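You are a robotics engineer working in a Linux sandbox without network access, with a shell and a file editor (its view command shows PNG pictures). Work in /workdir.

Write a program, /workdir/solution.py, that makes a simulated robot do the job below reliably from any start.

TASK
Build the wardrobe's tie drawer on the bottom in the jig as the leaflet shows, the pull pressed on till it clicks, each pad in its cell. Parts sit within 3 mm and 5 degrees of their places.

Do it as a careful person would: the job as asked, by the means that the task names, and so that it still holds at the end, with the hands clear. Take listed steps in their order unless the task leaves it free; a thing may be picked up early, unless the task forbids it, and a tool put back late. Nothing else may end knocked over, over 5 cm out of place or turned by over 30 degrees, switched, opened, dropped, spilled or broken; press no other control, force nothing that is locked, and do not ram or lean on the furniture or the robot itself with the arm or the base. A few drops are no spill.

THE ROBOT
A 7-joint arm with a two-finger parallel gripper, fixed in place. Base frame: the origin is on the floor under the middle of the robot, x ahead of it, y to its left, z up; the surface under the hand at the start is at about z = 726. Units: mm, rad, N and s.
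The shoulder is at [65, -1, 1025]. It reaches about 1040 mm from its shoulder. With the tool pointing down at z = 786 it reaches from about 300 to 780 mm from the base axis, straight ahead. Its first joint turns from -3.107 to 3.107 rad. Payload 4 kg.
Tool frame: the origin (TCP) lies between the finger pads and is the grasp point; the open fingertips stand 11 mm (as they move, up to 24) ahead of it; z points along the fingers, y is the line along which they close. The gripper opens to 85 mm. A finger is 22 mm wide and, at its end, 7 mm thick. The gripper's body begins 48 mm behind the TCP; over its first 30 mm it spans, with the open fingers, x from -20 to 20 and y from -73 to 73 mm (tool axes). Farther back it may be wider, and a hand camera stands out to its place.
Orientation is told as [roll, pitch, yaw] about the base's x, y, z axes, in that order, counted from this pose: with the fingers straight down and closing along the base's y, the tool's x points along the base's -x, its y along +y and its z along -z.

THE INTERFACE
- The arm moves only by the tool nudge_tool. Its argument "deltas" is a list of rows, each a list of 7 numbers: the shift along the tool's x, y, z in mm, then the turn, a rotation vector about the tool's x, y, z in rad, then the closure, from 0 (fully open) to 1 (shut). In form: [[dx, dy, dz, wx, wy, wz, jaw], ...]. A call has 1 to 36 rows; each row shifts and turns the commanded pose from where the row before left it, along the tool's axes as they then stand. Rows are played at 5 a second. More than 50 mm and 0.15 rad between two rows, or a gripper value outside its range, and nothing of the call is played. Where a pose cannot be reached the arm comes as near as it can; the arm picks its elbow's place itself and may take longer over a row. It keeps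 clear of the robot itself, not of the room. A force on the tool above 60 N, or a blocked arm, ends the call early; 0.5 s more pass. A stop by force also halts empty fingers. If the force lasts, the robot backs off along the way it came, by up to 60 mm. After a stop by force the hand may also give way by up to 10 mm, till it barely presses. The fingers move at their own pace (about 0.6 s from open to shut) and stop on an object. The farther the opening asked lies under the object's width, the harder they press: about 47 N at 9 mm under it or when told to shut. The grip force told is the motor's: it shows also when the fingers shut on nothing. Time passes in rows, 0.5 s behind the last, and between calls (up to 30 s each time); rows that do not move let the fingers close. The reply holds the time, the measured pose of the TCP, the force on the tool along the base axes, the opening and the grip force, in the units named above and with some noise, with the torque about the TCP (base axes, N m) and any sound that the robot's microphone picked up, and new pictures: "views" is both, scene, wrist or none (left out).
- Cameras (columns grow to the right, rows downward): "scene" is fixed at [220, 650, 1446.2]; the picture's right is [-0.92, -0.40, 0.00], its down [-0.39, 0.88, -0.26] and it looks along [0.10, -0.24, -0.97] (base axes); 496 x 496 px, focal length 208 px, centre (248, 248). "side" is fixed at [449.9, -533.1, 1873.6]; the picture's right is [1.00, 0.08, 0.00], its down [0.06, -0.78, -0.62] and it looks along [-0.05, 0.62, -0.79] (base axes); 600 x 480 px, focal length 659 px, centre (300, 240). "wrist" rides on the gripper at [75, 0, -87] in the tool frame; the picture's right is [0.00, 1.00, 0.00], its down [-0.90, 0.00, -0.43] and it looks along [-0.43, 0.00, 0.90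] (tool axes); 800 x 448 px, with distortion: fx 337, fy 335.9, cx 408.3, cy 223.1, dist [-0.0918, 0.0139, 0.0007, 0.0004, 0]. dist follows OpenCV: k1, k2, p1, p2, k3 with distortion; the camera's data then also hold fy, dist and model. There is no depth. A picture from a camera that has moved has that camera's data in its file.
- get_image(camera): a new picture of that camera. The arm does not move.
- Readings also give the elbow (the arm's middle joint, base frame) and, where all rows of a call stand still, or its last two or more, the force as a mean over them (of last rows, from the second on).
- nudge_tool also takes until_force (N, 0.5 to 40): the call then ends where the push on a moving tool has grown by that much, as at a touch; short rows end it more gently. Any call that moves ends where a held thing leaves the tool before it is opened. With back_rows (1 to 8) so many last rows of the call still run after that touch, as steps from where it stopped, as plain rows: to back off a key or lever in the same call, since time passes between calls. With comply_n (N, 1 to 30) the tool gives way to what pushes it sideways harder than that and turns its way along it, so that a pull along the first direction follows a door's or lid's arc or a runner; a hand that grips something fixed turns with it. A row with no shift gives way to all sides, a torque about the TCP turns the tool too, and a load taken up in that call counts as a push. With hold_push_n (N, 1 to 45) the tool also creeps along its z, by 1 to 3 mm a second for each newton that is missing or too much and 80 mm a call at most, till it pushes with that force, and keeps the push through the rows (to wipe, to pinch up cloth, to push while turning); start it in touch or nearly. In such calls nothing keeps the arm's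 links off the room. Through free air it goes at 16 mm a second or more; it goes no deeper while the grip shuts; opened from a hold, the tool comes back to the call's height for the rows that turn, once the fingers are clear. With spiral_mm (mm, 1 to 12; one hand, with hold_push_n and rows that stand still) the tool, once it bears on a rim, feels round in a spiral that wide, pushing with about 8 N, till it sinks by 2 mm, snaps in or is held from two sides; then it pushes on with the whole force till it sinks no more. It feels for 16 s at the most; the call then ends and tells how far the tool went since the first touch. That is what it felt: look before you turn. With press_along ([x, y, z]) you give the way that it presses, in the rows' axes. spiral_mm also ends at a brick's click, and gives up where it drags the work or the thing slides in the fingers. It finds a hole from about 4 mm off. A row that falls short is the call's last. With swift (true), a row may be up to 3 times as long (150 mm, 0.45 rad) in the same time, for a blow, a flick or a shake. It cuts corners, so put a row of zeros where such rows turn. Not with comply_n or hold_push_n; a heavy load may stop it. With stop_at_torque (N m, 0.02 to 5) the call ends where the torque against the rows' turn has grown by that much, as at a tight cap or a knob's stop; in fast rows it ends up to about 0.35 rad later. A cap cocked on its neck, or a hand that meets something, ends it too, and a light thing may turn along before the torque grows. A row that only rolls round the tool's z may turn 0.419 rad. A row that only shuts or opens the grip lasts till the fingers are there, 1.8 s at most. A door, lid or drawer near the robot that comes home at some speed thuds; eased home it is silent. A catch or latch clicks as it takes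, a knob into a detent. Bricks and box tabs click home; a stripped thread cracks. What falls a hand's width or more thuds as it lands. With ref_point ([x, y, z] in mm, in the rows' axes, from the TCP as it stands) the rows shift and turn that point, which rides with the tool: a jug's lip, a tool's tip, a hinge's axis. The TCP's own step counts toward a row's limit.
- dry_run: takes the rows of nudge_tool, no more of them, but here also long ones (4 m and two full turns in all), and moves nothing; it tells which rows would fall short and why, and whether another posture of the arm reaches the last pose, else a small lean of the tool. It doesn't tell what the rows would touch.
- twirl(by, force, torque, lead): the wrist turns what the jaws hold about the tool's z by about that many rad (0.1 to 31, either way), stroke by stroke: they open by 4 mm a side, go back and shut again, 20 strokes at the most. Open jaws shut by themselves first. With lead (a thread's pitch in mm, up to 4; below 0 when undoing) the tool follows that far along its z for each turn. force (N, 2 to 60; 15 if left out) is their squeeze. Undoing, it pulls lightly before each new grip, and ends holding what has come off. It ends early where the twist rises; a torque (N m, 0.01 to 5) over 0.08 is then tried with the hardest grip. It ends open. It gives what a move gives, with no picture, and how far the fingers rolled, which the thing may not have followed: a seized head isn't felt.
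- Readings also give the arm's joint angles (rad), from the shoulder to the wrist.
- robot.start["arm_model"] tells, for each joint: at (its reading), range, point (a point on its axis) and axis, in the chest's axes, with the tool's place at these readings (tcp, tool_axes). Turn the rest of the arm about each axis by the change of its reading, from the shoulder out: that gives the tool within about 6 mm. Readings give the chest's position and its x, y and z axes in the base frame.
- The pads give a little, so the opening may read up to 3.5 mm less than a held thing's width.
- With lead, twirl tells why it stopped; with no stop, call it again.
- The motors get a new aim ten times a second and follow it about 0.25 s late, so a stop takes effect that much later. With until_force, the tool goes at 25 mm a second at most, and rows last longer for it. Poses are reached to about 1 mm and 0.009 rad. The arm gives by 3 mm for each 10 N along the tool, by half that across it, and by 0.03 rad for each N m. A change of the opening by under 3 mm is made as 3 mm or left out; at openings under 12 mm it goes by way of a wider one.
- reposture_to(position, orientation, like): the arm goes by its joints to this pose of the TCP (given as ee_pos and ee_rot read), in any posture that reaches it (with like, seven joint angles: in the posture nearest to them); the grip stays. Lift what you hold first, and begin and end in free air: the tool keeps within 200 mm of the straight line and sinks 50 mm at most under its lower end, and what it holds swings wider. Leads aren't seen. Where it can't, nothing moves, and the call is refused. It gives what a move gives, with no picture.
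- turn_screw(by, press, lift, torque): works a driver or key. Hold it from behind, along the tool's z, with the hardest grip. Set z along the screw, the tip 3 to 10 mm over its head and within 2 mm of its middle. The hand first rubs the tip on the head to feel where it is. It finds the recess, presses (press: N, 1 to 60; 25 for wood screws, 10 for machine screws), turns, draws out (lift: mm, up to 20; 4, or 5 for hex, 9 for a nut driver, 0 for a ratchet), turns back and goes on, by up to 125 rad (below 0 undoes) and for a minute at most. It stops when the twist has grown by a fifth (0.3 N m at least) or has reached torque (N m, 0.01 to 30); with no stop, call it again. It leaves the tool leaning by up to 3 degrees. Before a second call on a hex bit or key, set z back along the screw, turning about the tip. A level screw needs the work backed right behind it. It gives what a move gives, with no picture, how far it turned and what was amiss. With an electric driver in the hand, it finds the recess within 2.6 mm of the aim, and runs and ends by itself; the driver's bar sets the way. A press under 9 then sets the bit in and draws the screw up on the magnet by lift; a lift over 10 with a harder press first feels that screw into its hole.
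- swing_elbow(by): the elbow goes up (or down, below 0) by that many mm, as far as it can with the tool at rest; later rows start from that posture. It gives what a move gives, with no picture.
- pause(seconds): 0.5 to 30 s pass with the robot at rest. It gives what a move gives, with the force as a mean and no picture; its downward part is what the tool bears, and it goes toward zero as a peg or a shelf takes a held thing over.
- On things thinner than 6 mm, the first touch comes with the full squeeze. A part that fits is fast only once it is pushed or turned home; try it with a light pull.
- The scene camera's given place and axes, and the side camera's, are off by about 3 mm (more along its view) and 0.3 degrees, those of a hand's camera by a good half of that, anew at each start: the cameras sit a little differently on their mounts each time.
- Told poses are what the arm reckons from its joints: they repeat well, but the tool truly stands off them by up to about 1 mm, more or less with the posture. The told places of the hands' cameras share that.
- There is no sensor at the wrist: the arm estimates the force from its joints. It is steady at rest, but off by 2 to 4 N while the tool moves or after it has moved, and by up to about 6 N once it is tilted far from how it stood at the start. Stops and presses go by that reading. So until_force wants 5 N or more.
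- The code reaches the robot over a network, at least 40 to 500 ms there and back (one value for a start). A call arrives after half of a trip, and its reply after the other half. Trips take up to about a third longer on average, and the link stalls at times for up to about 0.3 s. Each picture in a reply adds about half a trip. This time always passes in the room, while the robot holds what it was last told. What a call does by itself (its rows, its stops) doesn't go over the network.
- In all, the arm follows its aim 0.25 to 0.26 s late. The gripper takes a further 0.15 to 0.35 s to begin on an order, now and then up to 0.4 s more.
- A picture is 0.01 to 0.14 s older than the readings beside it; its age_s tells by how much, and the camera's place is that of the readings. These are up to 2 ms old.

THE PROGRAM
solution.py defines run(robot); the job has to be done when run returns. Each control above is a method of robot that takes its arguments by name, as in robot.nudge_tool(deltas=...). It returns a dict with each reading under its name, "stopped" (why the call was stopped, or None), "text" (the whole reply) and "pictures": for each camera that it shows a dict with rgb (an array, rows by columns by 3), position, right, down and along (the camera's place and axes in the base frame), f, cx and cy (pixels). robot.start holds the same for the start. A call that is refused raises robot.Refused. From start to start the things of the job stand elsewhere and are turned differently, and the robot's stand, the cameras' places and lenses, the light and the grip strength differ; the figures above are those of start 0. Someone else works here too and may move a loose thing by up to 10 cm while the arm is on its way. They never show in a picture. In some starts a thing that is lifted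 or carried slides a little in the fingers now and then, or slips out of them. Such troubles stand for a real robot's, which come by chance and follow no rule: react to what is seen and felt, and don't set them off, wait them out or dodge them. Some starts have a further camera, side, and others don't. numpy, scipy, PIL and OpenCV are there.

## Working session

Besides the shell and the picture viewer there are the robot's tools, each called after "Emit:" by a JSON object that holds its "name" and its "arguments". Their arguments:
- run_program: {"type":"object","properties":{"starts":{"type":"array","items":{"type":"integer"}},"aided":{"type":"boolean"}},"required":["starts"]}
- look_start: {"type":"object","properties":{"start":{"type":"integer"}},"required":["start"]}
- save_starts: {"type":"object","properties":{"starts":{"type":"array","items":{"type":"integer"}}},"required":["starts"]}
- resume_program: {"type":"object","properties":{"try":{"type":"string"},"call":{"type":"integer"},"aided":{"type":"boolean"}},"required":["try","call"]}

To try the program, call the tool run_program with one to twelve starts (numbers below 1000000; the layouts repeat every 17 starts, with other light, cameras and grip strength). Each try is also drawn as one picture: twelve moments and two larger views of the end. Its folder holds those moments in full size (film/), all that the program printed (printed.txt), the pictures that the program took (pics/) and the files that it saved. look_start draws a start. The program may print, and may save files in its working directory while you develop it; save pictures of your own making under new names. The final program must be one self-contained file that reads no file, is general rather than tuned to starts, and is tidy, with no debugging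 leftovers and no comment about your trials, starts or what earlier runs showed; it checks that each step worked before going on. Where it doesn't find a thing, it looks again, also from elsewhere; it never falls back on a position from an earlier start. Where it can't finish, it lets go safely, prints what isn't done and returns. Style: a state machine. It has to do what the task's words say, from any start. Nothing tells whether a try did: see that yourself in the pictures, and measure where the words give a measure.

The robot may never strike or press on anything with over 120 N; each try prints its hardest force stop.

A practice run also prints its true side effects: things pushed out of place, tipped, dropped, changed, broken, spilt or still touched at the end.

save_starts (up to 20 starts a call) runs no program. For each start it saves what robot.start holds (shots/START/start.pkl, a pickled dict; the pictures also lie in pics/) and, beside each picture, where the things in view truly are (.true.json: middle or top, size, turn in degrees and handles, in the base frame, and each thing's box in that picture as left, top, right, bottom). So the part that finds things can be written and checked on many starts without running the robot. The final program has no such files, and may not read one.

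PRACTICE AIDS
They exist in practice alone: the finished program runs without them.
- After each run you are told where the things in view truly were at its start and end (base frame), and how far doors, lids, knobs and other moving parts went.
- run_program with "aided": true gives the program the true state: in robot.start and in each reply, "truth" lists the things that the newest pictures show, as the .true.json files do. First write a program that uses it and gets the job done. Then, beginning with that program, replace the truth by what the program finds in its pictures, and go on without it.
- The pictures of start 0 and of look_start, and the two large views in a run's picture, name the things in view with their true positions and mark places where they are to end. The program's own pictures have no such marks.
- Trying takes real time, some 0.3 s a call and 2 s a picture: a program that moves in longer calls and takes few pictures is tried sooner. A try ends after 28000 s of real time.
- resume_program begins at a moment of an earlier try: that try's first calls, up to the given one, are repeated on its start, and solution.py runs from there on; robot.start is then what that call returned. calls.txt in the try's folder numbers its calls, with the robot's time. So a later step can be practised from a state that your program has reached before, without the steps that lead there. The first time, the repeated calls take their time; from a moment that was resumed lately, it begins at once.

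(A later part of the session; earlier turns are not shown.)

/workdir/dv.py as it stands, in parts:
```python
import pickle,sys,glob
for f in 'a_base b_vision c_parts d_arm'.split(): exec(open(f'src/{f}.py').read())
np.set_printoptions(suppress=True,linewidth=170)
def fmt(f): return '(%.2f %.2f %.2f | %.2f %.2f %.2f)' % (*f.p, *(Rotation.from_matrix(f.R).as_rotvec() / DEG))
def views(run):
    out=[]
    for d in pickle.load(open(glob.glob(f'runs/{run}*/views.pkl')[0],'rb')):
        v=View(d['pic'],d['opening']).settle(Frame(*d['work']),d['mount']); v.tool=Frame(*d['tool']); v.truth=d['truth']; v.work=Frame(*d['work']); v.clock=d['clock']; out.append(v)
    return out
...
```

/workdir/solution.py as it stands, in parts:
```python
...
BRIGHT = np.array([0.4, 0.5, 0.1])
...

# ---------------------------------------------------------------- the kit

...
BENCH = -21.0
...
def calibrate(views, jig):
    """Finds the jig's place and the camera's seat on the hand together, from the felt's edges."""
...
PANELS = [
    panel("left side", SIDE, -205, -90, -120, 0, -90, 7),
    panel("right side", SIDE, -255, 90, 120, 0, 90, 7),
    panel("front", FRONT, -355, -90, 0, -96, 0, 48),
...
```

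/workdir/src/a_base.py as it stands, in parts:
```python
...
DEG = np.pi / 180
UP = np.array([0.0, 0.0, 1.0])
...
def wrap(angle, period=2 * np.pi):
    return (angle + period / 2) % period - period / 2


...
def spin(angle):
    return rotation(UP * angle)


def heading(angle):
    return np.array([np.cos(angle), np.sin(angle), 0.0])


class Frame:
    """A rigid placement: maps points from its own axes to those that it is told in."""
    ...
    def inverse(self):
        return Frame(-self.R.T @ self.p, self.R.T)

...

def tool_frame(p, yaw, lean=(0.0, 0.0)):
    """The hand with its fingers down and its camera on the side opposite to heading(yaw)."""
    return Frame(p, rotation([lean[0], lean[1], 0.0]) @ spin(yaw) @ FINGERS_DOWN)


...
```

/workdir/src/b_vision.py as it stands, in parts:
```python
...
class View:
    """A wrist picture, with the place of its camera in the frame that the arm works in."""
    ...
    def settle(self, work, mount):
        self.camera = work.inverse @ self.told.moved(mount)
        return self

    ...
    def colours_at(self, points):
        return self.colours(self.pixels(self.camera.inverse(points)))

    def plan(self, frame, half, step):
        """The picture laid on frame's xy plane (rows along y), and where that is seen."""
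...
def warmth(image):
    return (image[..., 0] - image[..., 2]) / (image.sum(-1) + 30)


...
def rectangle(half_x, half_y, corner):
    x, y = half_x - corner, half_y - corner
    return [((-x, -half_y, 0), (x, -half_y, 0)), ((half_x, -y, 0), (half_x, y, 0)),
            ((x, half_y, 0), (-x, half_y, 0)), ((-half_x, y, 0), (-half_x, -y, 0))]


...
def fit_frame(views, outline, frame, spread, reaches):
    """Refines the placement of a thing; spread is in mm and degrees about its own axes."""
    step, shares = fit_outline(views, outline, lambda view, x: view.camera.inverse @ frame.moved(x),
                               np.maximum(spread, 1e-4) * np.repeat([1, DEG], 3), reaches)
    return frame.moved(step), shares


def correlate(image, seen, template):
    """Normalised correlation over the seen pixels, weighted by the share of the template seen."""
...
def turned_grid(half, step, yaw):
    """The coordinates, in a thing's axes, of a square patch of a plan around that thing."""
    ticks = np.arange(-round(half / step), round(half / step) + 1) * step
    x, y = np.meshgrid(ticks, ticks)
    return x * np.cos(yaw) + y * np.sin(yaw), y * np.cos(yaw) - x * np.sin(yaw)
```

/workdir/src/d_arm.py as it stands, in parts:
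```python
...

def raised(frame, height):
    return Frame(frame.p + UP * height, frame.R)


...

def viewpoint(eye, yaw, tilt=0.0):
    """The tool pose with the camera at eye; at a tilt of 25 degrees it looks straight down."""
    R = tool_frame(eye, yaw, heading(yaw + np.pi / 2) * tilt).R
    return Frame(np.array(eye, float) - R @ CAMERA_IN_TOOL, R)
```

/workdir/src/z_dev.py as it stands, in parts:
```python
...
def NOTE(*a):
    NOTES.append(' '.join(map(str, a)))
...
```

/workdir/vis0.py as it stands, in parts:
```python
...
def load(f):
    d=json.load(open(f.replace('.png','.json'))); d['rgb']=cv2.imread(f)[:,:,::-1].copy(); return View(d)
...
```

View /workdir/tmp/m.png

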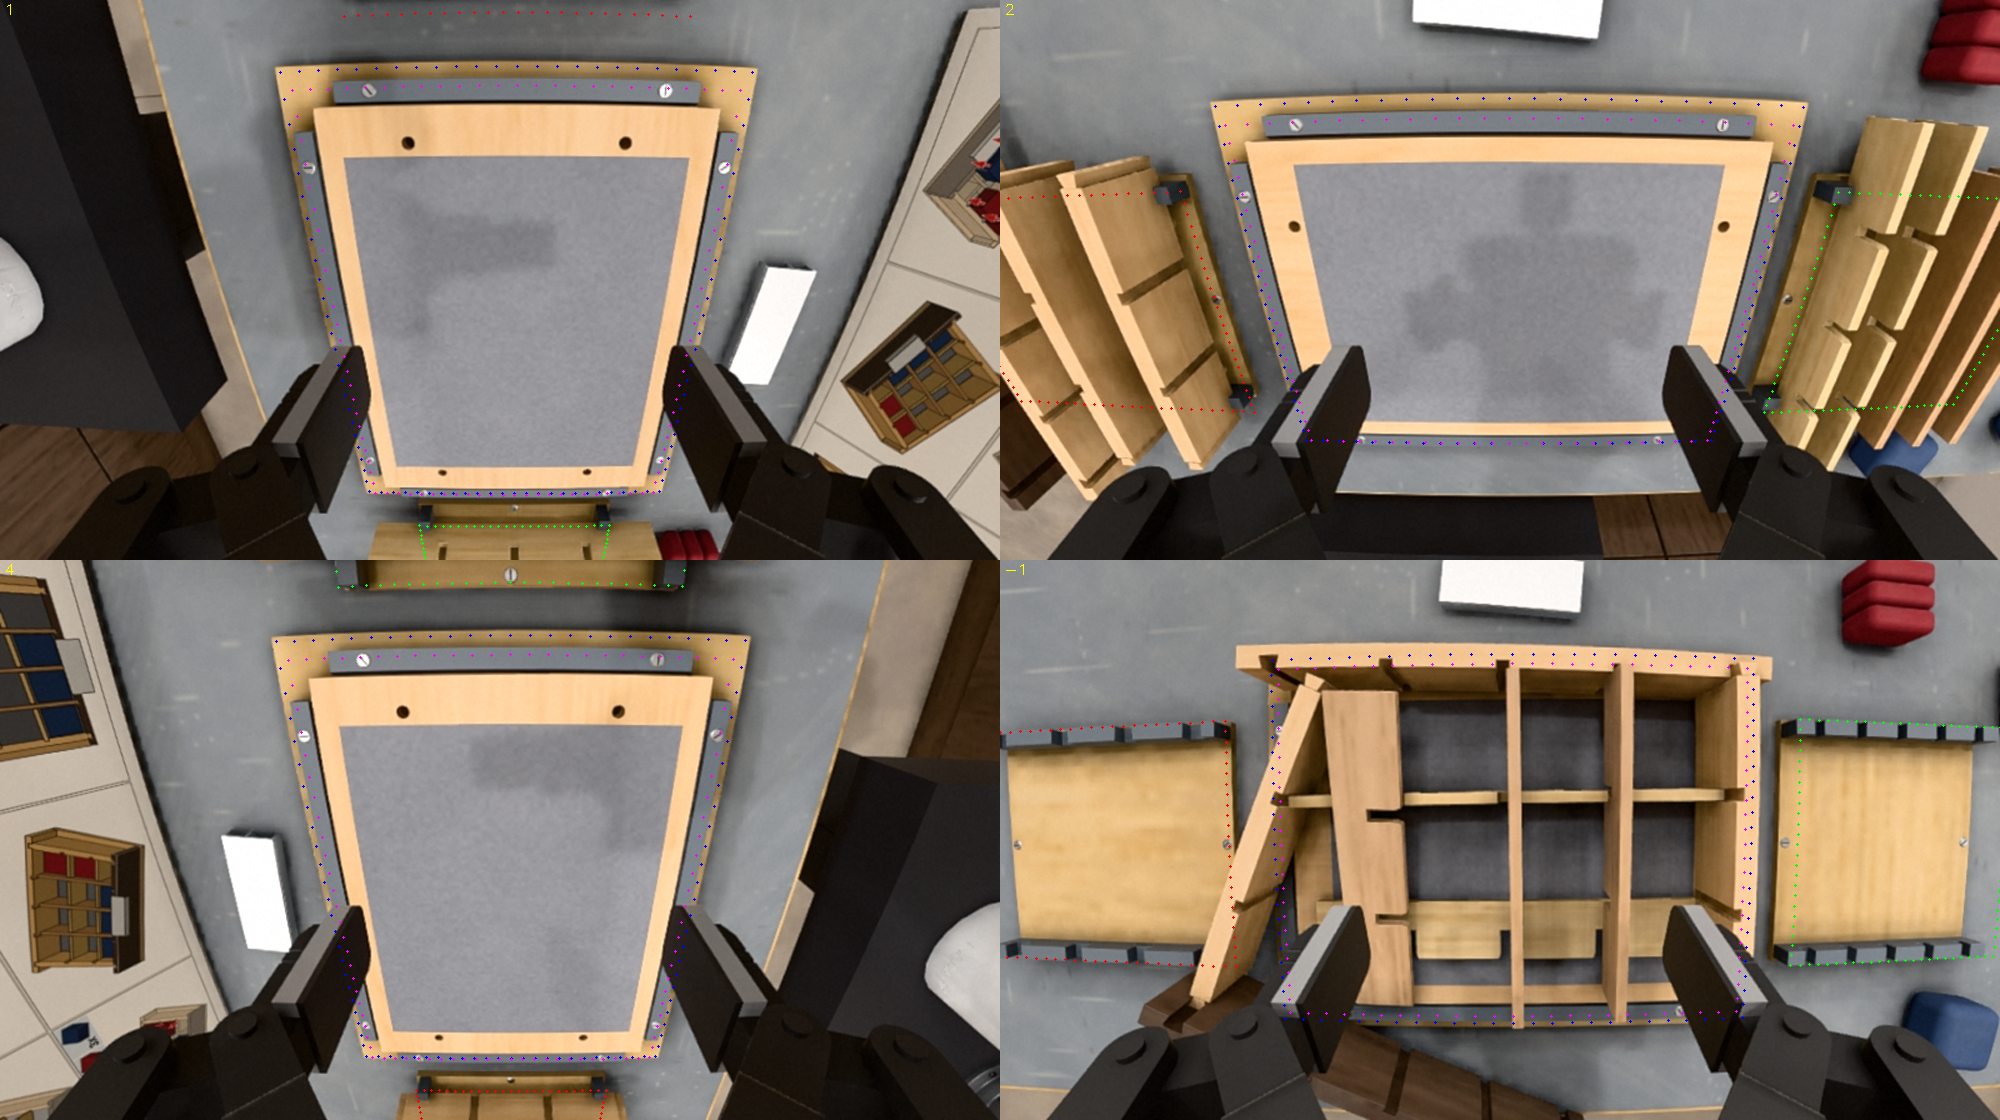

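```bash
cd /workdir && python - <<'E'
s=open('src/c_parts.py').read()
a=s.index("def panel_outline")
open('src/c_jig.py','w').write(s[:a].replace("# ---------------------------------------------------------------- the kit","# ---------------------------------------------------------------- the jig and the bench")+'''def fingertip(gap):
    """How far the fingertips stand ahead of the TCP."""
    return np.interp(gap, (12, 34, 48, 60, 85), (24.5, 23.3, 21.5, 19, 11))


def hand_points(gap):
    """Points on the outside of the fingers, the hand and its camera, in the tool's axes."""
    half, tip = gap / 2, fingertip(gap)
    rings = [(11, half, tip), (11, half + 4, tip), (11, half + 8, tip), (11, half + 12, tip - 20),
             (11, half + 14, tip - 37), (20, min(half + 31, 73), tip - 51), (20, 73, -60), (45, 45, -130)]
    points = [(x * width, side * y, z) for width, y, z in rings for x in (-1, -0.5, 0, 0.5, 1) for side in (-1, 1)]
    return np.array(points + [(x, y, z) for x, z in ((56, -94), (95, -77), (105, -99)) for y in (-22, 0, 22)])


@dataclass
class Block:
    """Something that fills the room under a rectangle."""
    top: Frame
    half: tuple

    def covers(self, points, margin):
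        return np.all(np.abs(self.top.inverse(points)[..., :2]) < np.add(self.half, margin), -1)


FIXTURES = [Block(Frame((0, 0, 0)), (153, 117)), Block(Frame((-278, 0, 6)), (102, 78)),
            Block(Frame((255, 0, 6)), (80, 78))]


def leaflet_height(y):
    """Leaflets lean back on their stands along the far side of the bench."""
    return BENCH + np.clip((y - 218) * 2.0, 0, 270)


class Room:
    """Tells how high things stand: the known blocks, and what a picture shows around a thing."""
    STEP, HALF = 3.0, 210.0

    def __init__(self, blocks, view=None, thing=None):
        self.blocks, self.clutter = FIXTURES + blocks, None
        if view is None:
            return
        self.centre = np.array([*thing.top.p[:2], BENCH])
        image, seen = view.plan(Frame(self.centre), (self.HALF, self.HALF), self.STEP)
        points = np.stack([*turned_grid(self.HALF, self.STEP, 0), np.zeros(seen.shape)], -1) + self.centre
        image = cv2.blur(image, (2, 2))
        tone, light = warmth(image), image.sum(-1)
        bench = seen & (np.abs(tone - np.percentile(tone[seen], 25)) < 0.032)
        level = light / np.median(light[bench])
        bench &= (level > 0.45) & (level < 1.35) & (np.abs(2 * image[..., 1] / (image[..., ::2].sum(-1) + 1) - 1) < 0.12)
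        own = thing.covers(points, 8)
        free = cv2.morphologyEx((bench | own).astype(np.uint8), cv2.MORPH_CLOSE, np.ones((2, 2)))
        patches = cv2.connectedComponents(free)[1]
        free = patches == patches[len(patches) // 2, len(patches) // 2]
        known = np.any([block.covers(points, 10) for block in self.blocks], 0)
        height = np.maximum(leaflet_height(points[..., 1]), np.where(seen & ~known, BENCH + 35, BENCH))
        self.clutter = cv2.dilate(np.where(free, BENCH, height).astype(np.float32), np.ones((3, 3)))

    def heights(self, points, margin):
        height = leaflet_height(points[:, 1])
        if self.clutter is not None:
            cells = np.round((points[:, :2] - self.centre[:2] + self.HALF) / self.STEP).astype(int)
            inside = np.all((cells >= 0) & (cells < len(self.clutter)), 1)
            height[inside] = self.clutter[cells[inside, 1], cells[inside, 0]]
        for block in self.blocks:
            height = np.where(block.covers(points, margin), np.maximum(height, block.top.p[2]), height)
        return height

    def overlap(self, tool, gap, margin):
        """How far each point of the hand lies under the top of what stands there."""
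        points = tool(hand_points(gap))
        return self.heights(points, margin) - points[:, 2]


''')
E
cat > src/c_parts.py <<'E'
# ---------------------------------------------------------------- the parts

class Part:
    """A part of the kit. Its axes: the origin amid its top face, x along it, z up."""
    turns = 1
    squeeze = 0.0
    leans = (0,)

    def __init__(self, name, size, home):
        self.name, self.size = name, size
        self.home = Frame.level(*home[:2], home[2], home[3] * DEG)
        self.pose = None

    @property
    def block(self):
        return Block(self.pose, (self.size[0] / 2, self.size[1] / 2))

    @property
    def gap(self):
        return self.size[1] + 13

    def alike(self, pose):
        """The placements in which the part looks the same."""
        return [pose @ Frame(R=spin(2 * np.pi * k / self.turns)) for k in range(self.turns)]

    def grips(self, pose):
        """Tool poses that hold it across its width, each with its lean."""
        for yaw in pose.yaw + np.arange(max(self.turns, 2)) * 2 * np.pi / max(self.turns, 2):
            for lean in np.array(self.leans) * DEG:
                tool = tool_frame(pose.p, yaw, heading(yaw + np.pi / 2) * lean)
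                tips = pose.p - heading(yaw) * self.grip_at - UP * (self.depth - 11 * abs(np.sin(lean)))
                tips = tips + heading(yaw) * self.depth / 2 * np.tan(-lean)
                yield Frame(tips - tool.R[:, 2] * fingertip(self.size[1]), tool.R), lean

    def outline(self, view, pose):
        return self.edges

    def fit(self, view, guess, spread, reaches):
        return fit_frame([view], self.outline(view, guess), guess, spread, reaches)

    def measure(self, view, guess):
        """Its place at rest near guess, if the picture shows it there."""
        pose, shares = self.fit(view, guess, (4, 4, 0.5, 0, 0, 3), (12, 6, 3, 2))
        NOTE('measure', fmt(guess.inverse @ pose), shares.round(2))
        return pose if shares.min() > 0.55 else None

    def follow(self, view, guess, pitch):
        """Its place in the fingers, where it may have slid down; pitch is the tilt allowed for."""
        best, most = None, 0.0
        for slide in (0, -3, -6, -9, -12, 3):
            pose, shares = self.fit(view, raised(guess, slide), (3, 0.3, 3, 0, pitch, 0.3), (5, 3, 2, 2))
            if shares.min() > 0.5 and shares.sum() > most + 0.1:
                best, most = pose, shares.sum()
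        NOTE('follow', pitch, best and fmt(guess.inverse @ best), round(most, 2))
        return best


class Panel(Part):
    """A wall or divider. Grooves open towards its +y; notches go right across its top."""
    depth = 22.0

    def __init__(self, name, size, home, rack, entry, grooves=(), notches=(), grip_at=0.0, tail=0.0, recess=0.0):
        super().__init__(name, size, home)
        self.pose = Frame.level(rack[0], 0, size[2] - 6, rack[1] * DEG)
        self.entry, self.grip_at, self.dark = entry, grip_at, recess > 0
        self.turns = 1 if grooves else 2
        self.dowels = 7.0 if tail else 0.0
        self.edges = self.top_edges(list(grooves), list(notches), tail, recess)

    def top_edges(self, grooves, notches, tail, recess):
        half, side = self.size[0] / 2, self.size[1] / 2
        tint, end = ANY if self.dark else BRIGHT, min(side - 1, 2.5)

        def height(x):
            return -2.0 if abs(x) < recess else 0.0

        def stretches(cuts):
            marks = [-half, half] + [middle + s * width / 2 for middle, width in cuts for s in (-1, 1)]
            marks = sorted(marks + ([-recess, -recess, recess, recess] if recess else []))
            return [(a + 1.5, b - 1.5, height((a + b) / 2)) for a, b in zip(marks[::2], marks[1::2]) if b - a > 5]

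        def walls(middle, width, low, high):
            a, b, z = middle - width / 2, middle + width / 2, height(middle) if width < 20 else 0.0
            return [((a, low, z), (a, high, z)), ((b, high, z), (b, low, z))]

        flanks = [((b, side, z), (a, side, z)) for a, b, z in stretches(grooves + notches)]
        flanks += [((a, -side, z), (b, -side, z)) for a, b, z in stretches(notches)]
        cuts = [wall for cut in grooves for wall in walls(*cut, side - 3.4, side - 1.2)]
        cuts += [walls(*cut, -end, end)[1] for cut in notches]
        cuts += walls(0, 2 * recess, -end, end) if recess else []
        x = half + tail
        ends = [((x, -end, 0), (x, end, 0)), ((-x, end, 0), (-x, -end, 0))]
        return np.vstack([edges(flanks, tint, 3), edges(ends, tint, 0.5)] + ([edges(cuts, BRIGHT, 0.5)] if cuts else []))

    def measure(self, view, guess):
        fits = [self.fit(view, guess @ Frame(R=spin(yaw)), (4, 3, 0.5, 0, 0, 2), (10, 5, 3, 2)) for yaw in (0, np.pi)]
        NOTE('measure', [(fmt(guess.inverse @ f), s.round(2)) for f, s in fits])
        pose, shares = max(fits, key=lambda fit: fit[1].sum())
        return pose if shares.min() > 0.55 else None

    def search(self, view):
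        """Looks for a narrow top face of the right length, standing on the bench or in a rack."""
        step, half = 1.5, 330
        length, inner, outer = (round(v / step) for v in (self.size[0], self.size[1] / 2 - 1.8, self.size[1] / 2 + 2.5))
        found = []
        for top in (BENCH + self.size[2] + self.dowels, self.size[2] - 6):
            centre = Frame([*view.camera.p[:2], top])
            image, seen = view.plan(centre, (half, half), step)
            light, tone = image @ np.float32([0.6, 0.4, 0]), warmth(image)
            bench = np.median(light[seen])
            wood = seen & (tone > np.percentile(tone[seen], 20) + 0.05) & ((light < 0.85 * bench) if self.dark else (light > bench))
            layers = np.dstack([light, wood]).astype(np.float32)
            middle = (len(layers) - 1) / 2
            for yaw in np.arange(0, 180, 1.5):
                turned = cv2.warpAffine(layers, cv2.getRotationMatrix2D((middle, middle), yaw, 1), layers.shape[:2])
                light = turned[..., 0]
                falls = [np.roll(light, s * inner, 0) - np.roll(light, s * outer, 0) for s in (-1, 1)]
                ridge = np.clip(np.minimum(*(np.abs(falls) if self.dark else falls)) / 15, 0, 1) * turned[..., 1]
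                beyond = cv2.blur(ridge, (10, 1))
                reach = length // 2 + 10
                score = cv2.blur(ridge, (length, 1)) - 0.3 * (np.roll(beyond, reach, 1) + np.roll(beyond, -reach, 1))
                row, column = np.unravel_index(np.argmax(score), score.shape)
                pose = centre @ Frame(R=spin(yaw * DEG)) @ Frame(((column - middle) * step, (row - middle) * step, 0))
                found.append((score[row, column], pose))
        return strongest(found, 0.4, 20)


class Pull(Part):
    """The edge pull: a plate with a lip at -y and a channel for the drawer front at +y."""
    depth, grip_at, entry, dowels = 9.0, 5.0, 9.0, 0.0
    leans = (0, 12, -12)
    edges = edges(rectangle(45, 17, corner=2), BRIGHT, 2)

    def search(self, view):
        step, half = 3.0, 390
        centre = Frame([*view.camera.p[:2], BENCH + self.size[2]])
        image, seen = view.plan(centre, (half, half), step)
        white = image.min(-1) / np.median(image.min(-1)[seen])
        found = []
        for yaw in np.arange(0, 180, 5) * DEG:
            x, y = np.abs(turned_grid(63, step, yaw))
            template = np.where((x < 55) & (y < 27), 0.0, np.nan)
            template[(x < 45) & (y < 17)] = 1
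            score = correlate(np.clip(white, 1, 1.4), seen, template)
            row, column = np.unravel_index(np.argmax(score), score.shape)
            found.append((score[row, column], centre @ Frame.level(column * step - half, row * step - half, 0, yaw)))
        return strongest(found, 0.6, 40)

    def channel_side(self, view, pose):
        """Above 0 if the channel lies on pose's +y side: the middle rib, seen at the end, is nearer to it."""
        end = 45 * np.sign(pose.inverse(view.camera.p)[0])
        across, down = np.meshgrid(np.arange(-0.6, 0.7, 0.3), np.arange(-9, -4.9, 0.5))
        ribs = [np.mean(view.colours_at(pose(np.stack([np.full(across.shape, end), across + y, down], -1))))
                for y in (1.6, -1.6)]
        return (ribs[0] - ribs[1]) / (sum(ribs) + 20)


class Pad(Part):
    """A square cushion with rounded edges."""
    turns, depth, grip_at, squeeze, dowels = 4, 13.0, 0.0, 42.0, 0.0
    leans = (0, 12, -12, 22, -22, 32, -32)
    ROUNDING = 7.0

    def __init__(self, name, height, cell, tint):
        super().__init__(name, (48, 48, height), (*cell, height, 0))
        self.tint = tint

    def outline(self, view, pose):
        """Its silhouette, which runs along the upper or the lower rounded edge of each side."""
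        rows = edges(rectangle(24 - self.ROUNDING, 24 - self.ROUNDING, corner=3), self.tint, 2)
        points, normals = rows[:, :3], rows[:, 3:6]
        eye = pose.inverse(view.camera.p)
        outside = np.sum((eye - points) * normals, 1) > self.ROUNDING
        points[:, 2] = np.where(outside, self.ROUNDING - self.size[2], -self.ROUNDING)
        slant = np.arctan2(np.sum((eye - points) * normals, 1) - self.ROUNDING, eye[2] - points[:, 2])[:, None]
        points += self.ROUNDING * (normals * np.cos(slant) - UP * np.sin(slant))
        return rows

    def search(self, view):
        step, half = 2.0, 400
        centre = Frame([*view.camera.p[:2], BENCH + self.size[2] - self.ROUNDING])
        image, seen = view.plan(centre, (half, half), step)
        red, green, blue = np.moveaxis((image + 5) / (np.median(image[seen & (np.ptp(image, axis=2) < 45)], 0) + 5), -1, 0)
        mask = seen & ((red > 2 * green) & (blue > 0.7 * green) if self.tint == RED else (blue > 1.45 * red) & (blue > 1.15 * green))
        mask = cv2.morphologyEx(mask.astype(np.uint8), cv2.MORPH_CLOSE, np.ones((3, 3)))
        depth = cv2.distanceTransform(mask, cv2.DIST_L2, 5) * step
        slope = [cv2.Sobel(cv2.GaussianBlur(mask.astype(np.float32), (0, 0), 1.5), -1, *d) for d in ((1, 0), (0, 1))]
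        fourfold = np.hypot(*slope) * np.exp(4j * np.arctan2(slope[1], slope[0]))
        rows, columns = np.indices(mask.shape)
        found = []
        while depth.max() > 13 and len(found) < 8:
            row, column = np.unravel_index(np.argmax(depth), depth.shape)
            distance = np.hypot(rows - row, columns - column) * step
            near = (distance < 33) & (mask > 0)
            if depth.max() < 34:
                found.append(centre @ Frame.level(columns[near].mean() * step - half, rows[near].mean() * step - half,
                                                  self.ROUNDING, np.angle(fourfold[distance < 38].sum()) / 4))
            depth[distance < max(40, 1.6 * depth.max())] = 0
        return found

    def ribs_along_x(self, view, pose):
        face = cv2.GaussianBlur(view.plan(pose, (16, 16), 1.0)[0][..., 0], (0, 0), 1)
        return np.abs(np.diff(face, axis=0)).sum() > np.abs(np.diff(face, axis=1)).sum()


def strongest(found, least, apart):
    """The best few of (score, placement), each some way from the better ones."""
    kept = []
    for score, pose in sorted(found, key=lambda item: -item[0]):
        if score > least and all(np.linalg.norm(pose.p[:2] - other.p[:2]) > apart for other in kept):
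            NOTE('candidate', round(float(score), 2), fmt(pose))
            kept.append(pose)
    return kept[:4]


def kit():
    """The parts in the leaflet's order, with their places in the drawer: x, y, top, yaw."""
    side = dict(size=(179, 12, 48), entry=7, grooves=[(-31, 7), (31, 7)], grip_at=18, tail=6.5)
    wall = dict(entry=48, grooves=[(-120, 9.5), (-58.5, 7), (0, 7), (58.5, 7), (120, 9.5)])
    long = dict(size=(235, 6, 36), entry=48, notches=[(-58.5, 9), (0, 9), (58.5, 9)])
    short = dict(size=(187, 6, 36), entry=60, grip_at=13)
    return [
        Panel("left side", home=(-120, 0, 48, -90), rack=(-205, -90), **side),
        Panel("right side", home=(120, 0, 48, 90), rack=(-255, 90), **side),
        Panel("front", (276, 12, 60), home=(0, -96, 60, 0), rack=(-355, -90), recess=45.5, **wall),
        Panel("back", (276, 12, 48), home=(0, 96, 48, 180), rack=(-305, -90), **wall),
        Panel("near long divider", home=(0, -31, 36, 0), rack=(195, 90), **long),
        Panel("far long divider", home=(0, 31, 36, 0), rack=(225, 90), **long),
        Panel("left short divider", home=(-58.5, 0, 36, 90), rack=(255, 90), **short),
        Panel("middle short divider", home=(0, 0, 36, 90), rack=(285, 90), **short),
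        Panel("right short divider", home=(58.5, 0, 36, 90), rack=(315, 90), **short),
        Pull("pull", (90, 34, 11), (0, -104.8, 60, 0)),
        Pad("left watch cushion", 34, (-87.75, -62), BLUE),
        Pad("middle watch cushion", 34, (-29.25, -62), BLUE),
        Pad("right watch cushion", 34, (29.25, -62), BLUE),
        Pad("near ring pad", 30, (87.75, 0), RED),
        Pad("far ring pad", 30, (87.75, 62), RED),
    ]


E
python - <<'E'
s=open('/workdir/src/d_arm.py').read()
a=s.index("def raised(frame"); b=s.index("def viewpoint")
base=open('/workdir/src/a_base.py').read()
if 'def raised' not in base: open('/workdir/src/a_base.py','w').write(base.replace("def tool_frame",s[a:b]+"def tool_frame"))
open('/workdir/src/d_arm.py','w').write(s[:a]+s[b:])
s=open('/workdir/dv.py').read()
s=s.replace("'a_base b_vision c_parts d_arm'","'a_base b_vision c_jig c_parts d_arm'").replace("def views(run)","VERB=[0]\ndef NOTE(*a):\n    if VERB[0]: print('     ',*a)\ndef views(run)")
open('/workdir/dv.py','w').write(s)
E
cat > t5.py <<'E'
from dv import *
import time
K=kit(); L=[]
for s in (0,2,3,5,7,9,12,14,15,16):
    J,c,log=pickle.load(open(f'runs/009_start{s}/log.pkl','rb'))
    V={t:View(p,r['opening']) for t,r,p in log}
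    jig,mount,_=calibrate([V[k] for k in ('c0','c1','c2','c3')],Frame([*c[:2],741],J))
    T={}
    for t,r,p in log:
        for x in r['truth']: T[x['name'],tuple(x['centre'])]=(x['name'],jig.inverse(x['centre']),x['yaw']-jig.yaw/DEG)
    print('==',s)
    for part,key,tags in ((K[3],'back',('s0','s1')),(K[2],'front',('s0',)),(K[9],'pull',('s1','s2')),(K[10],'cushion',('s2','s3')),(K[13],'ring',('s2','s3'))):
        out=[]
        for tag in tags:
            v=V[tag].settle(jig,mount); t0=time.time(); C=part.search(v); dt=time.time()-t0
            for g in C:
                m=part.measure(v,g); q=m or g
                n,p,y=min([t for t in T.values() if key in t[0]],key=lambda t:np.hypot(*(t[1]-q.p)[:2]))
                d=(q.p-p)[:2]
                out.append(f"{tag}{'+' if m else '-'}"+(f"({d[0]:.0f},{d[1]:.0f},{wrap(q.yaw/DEG-y,90 if part.turns==4 else 180 if key=='pull' else 360):.0f})" if np.hypot(*d)<25 else f"FALSE({q.p[0]:.0f},{q.p[1]:.0f})")+(str(int(part.ribs_along_x(v,q)==(abs(wrap(q.yaw/DEG-y,180))<45))) if key=='ring' else ''))
        print('  ',key,'%.1fs'%dt,' '.join(out))
E
python t5.py
```

```text
== 0
   back 1.0s s0+(0,1,0) s0-FALSE(-16,-72) s0-FALSE(-28,96) s0-FALSE(-251,4) s1+(0,1,0) s1-FALSE(-11,113) s1-FALSE(-31,95) s1-FALSE(-209,8)
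   front 1.1s s0-FALSE(-359,-221) s0-FALSE(-337,-221) s0-(-2,-5,180) s0-FALSE(-189,137)
   pull 1.1s s1+(0,1,-1) s1-FALSE(130,-64) s1-FALSE(103,83) s2+(0,1,-0) s2-FALSE(119,-4)
   cushion 0.1s s2+(-0,1,1) s2+(0,0,0) s3+(-0,0,0) s3+(0,-0,-0) s3+(-1,1,1)
   ring 0.1s s2+(0,1,-1)1
== 2
   back 0.8s s0-(4,-13,180) s0-FALSE(-51,114) s0-FALSE(-68,98) s0-FALSE(-294,-205) s1-FALSE(2,96) s1-FALSE(-27,97) s1-FALSE(-258,-38) s1-FALSE(63,96)
   front 0.9s s0-(-1,-0,180) s0-FALSE(-393,-213) s0-FALSE(-366,-213) s0-FALSE(-400,-186)
   pull 1.1s s1+(2,-1,0) s1-FALSE(111,153) s2-FALSE(315,117) s2-FALSE(390,18)
   cushion 0.1s s2+(2,-2,-0) s2+(1,-2,-1) s2+(1,-1,0) s3+(1,-1,0) s3+(1,-1,-0) s3+(2,-1,-0)
   ring 0.1s s2+(2,-2,0)1 s2+(2,-2,0)1 s3+(2,-2,0)1 s3+(2,-2,0)1
== 3
   back 0.8s s0+(-1,-0,-0) s0-FALSE(-65,100) s0-FALSE(-78,-69) s0-FALSE(-431,-25) s1+(-0,-1,-0) s1-FALSE(-462,-107) s1-FALSE(-22,96) s1-FALSE(-256,-33)
   front 1.2s s0-FALSE(-396,-208) s0-(-2,-6,-180) s0-FALSE(-367,-209) s0-FALSE(-360,-32)
   pull 1.1s s1+(-2,2,1) s1-FALSE(-70,-163) s2+(-2,0,1) s2-FALSE(112,-164)
   cushion 0.1s s2+(-3,0,0) s2+(-1,1,-1) s3+(-1,1,-0) s3+(-2,-0,1)
   ring 0.1s s2+(-3,1,0)1 s2+(-3,1,-0)1 s3+(-3,-0,-0)1 s3+(-2,1,0)1
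== 5
   back 0.8s s0+(0,0,0) s0-FALSE(-52,116) s0-FALSE(-78,-69) s0-FALSE(-80,99) s1-FALSE(-28,115) s1-FALSE(-257,-35) s1-FALSE(45,96) s1-FALSE(-45,96)
   front 0.9s s0+(-0,-0,0) s0-FALSE(-315,-4) s0-FALSE(-394,-210) s0-FALSE(-365,-211)
   pull 1.4s s1+(-1,0,0) s1-FALSE(196,175) s2+(1,-1,0) s2-FALSE(368,5)
   cushion 0.1s s2+(-0,1,-0) s2+(1,-0,-1) s2+(-0,-1,-1) s3+(-1,-0,-0) s3+(-0,-1,-0)
   ring 0.1s s2+(-1,-1,1)1 s3+(1,-0,0)1 s3+(-0,-2,1)1
== 7
   back 1.1s s0-(1,-4,-180) s0-(3,18,179) s0-FALSE(-63,98) s0-FALSE(-56,-79) s1-FALSE(-27,115) s1-FALSE(-256,-39) s1-FALSE(-61,96) s1-FALSE(116,96)
   front 1.2s s0+(-1,1,0) s0-FALSE(-54,122) s0-FALSE(-392,-211) s0-FALSE(-364,-212)
   pull 1.5s s1+(-2,1,0) s1-FALSE(102,-90) s2+(-2,0,0) s2-FALSE(119,-6)
   cushion 0.1s s2+(-1,2,-0) s2+(-2,1,1) s3+(-1,0,1) s3+(-0,2,0) s3+(-1,1,-0)
   ring 0.1s s2+(-2,2,0)1 s3+(-2,1,0)1
== 9
   back 1.0s s0+(0,-1,-0) s0-FALSE(-54,97) s0-FALSE(-60,-68) s0-FALSE(-194,-40) s1+(0,-1,-0) s1-FALSE(-14,97) s1-FALSE(-206,-39) s1-FALSE(150,95)
   front 1.0s s0-FALSE(-392,-212) s0-(-0,-7,-180) s0-FALSE(-367,-212) s0-FALSE(-356,-26)
   pull 1.1s s1+(-0,-1,-0) s2+(1,-2,-0)
   cushion 0.1s s2+(0,-1,-0) s2+(1,-2,-0) s3+(1,-2,-0) s3+(1,-1,1) s3+(0,-1,-0)
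   ring 0.1s s2+(0,-1,-0)1 s2+(1,-1,0)1 s3+(1,-2,0)1 s3+(0,-1,-0)1
== 12
   back 0.9s s0-FALSE(-52,113) s0-FALSE(-388,67) s0-FALSE(-86,96) s0-FALSE(-196,-42) s1-(2,-20,-1) s1-FALSE(-24,97) s1-FALSE(-59,97) s1-FALSE(-257,-41)
   front 0.9s s0-(0,-6,180) s0-FALSE(-393,-217) s0-FALSE(-402,-189) s0-FALSE(-366,-215)
   pull 1.7s s1+(1,0,0) s1-FALSE(-111,166) s2-FALSE(-79,-82) s2-FALSE(-100,164) s2-FALSE(119,-163) s2-FALSE(95,-61)
   cushion 0.1s s2+(1,0,0) s2+(1,1,0) s2+(1,1,0) s3+(1,-0,1) s3+(1,1,0) s3+(1,-0,-0)
   ring 0.1s s2+(2,1,1)1 s3-FALSE(13,164)1
== 14
   back 0.9s s0-(0,-5,-180) s0-FALSE(-69,98) s0-FALSE(-294,-206) s0-FALSE(-112,94) s1-FALSE(-23,97) s1-FALSE(-256,-40) s1-FALSE(-63,95) s1-FALSE(131,94)
   front 1.0s s0-FALSE(-393,-211) s0+(-1,-0,-0) s0-FALSE(-365,-212) s0-FALSE(-400,-186)
   pull 1.1s s1+(-1,-0,0) s1-FALSE(-74,-164) s2-FALSE(114,-165) s2-FALSE(-75,-81) s2-FALSE(93,-54)
   cushion 0.1s s2+(-2,0,-0) s3+(-2,-1,-0) s3+(-1,0,-0)
   ring 0.1s s2+(-2,-0,-0)1 s2+(-2,-0,0)1 s3+(-1,-1,0)1 s3+(-2,-1,-0)1
== 15
   back 0.9s s0-FALSE(18,-83) s0-FALSE(24,93) s0+(-1,-0,0) s0-FALSE(39,-78) s1-(-14,4,-180) s1-FALSE(-13,111) s1-FALSE(8,93) s1-FALSE(-27,93)
   front 0.9s s0-FALSE(-324,-235) s0+(-0,-0,0) s0-FALSE(-303,-235) s0-FALSE(27,-88)
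   pull 1.1s s1+(-1,-0,0) s1-FALSE(128,-3) s2-FALSE(117,-5) s2-FALSE(627,-44) s2+(1,-1,0)
   cushion 0.1s s2+(-0,1,-0) s2+(-1,0,0) s3+(-0,-1,-0)
   ring 0.1s s2+(-0,1,-0)1 s3+(-0,0,-1)1 s3-(13,-12,7)1
== 16
   back 0.9s s0-FALSE(13,-84) s0-FALSE(26,91) s0+(3,1,-0) s0-FALSE(-202,-42) s1-FALSE(-4,110) s1-FALSE(-211,-41) s1-FALSE(7,-83) s1-FALSE(-21,-83)
   front 1.0s s0-FALSE(-325,-238) s0+(3,1,-0) s0-FALSE(-331,-214) s0-FALSE(-409,-11)
   pull 1.1s s2-FALSE(280,124) s2-FALSE(628,-41)
   cushion 0.1s s2+(2,-1,-0) s2+(2,-2,0) s3+(2,-0,-0) s3+(2,-0,-0)
   ring 0.1s s2+(1,-2,-0)1 s2+(0,-1,-5)1 s3+(-0,1,-0)1 s3+(0,-0,-0)1
```

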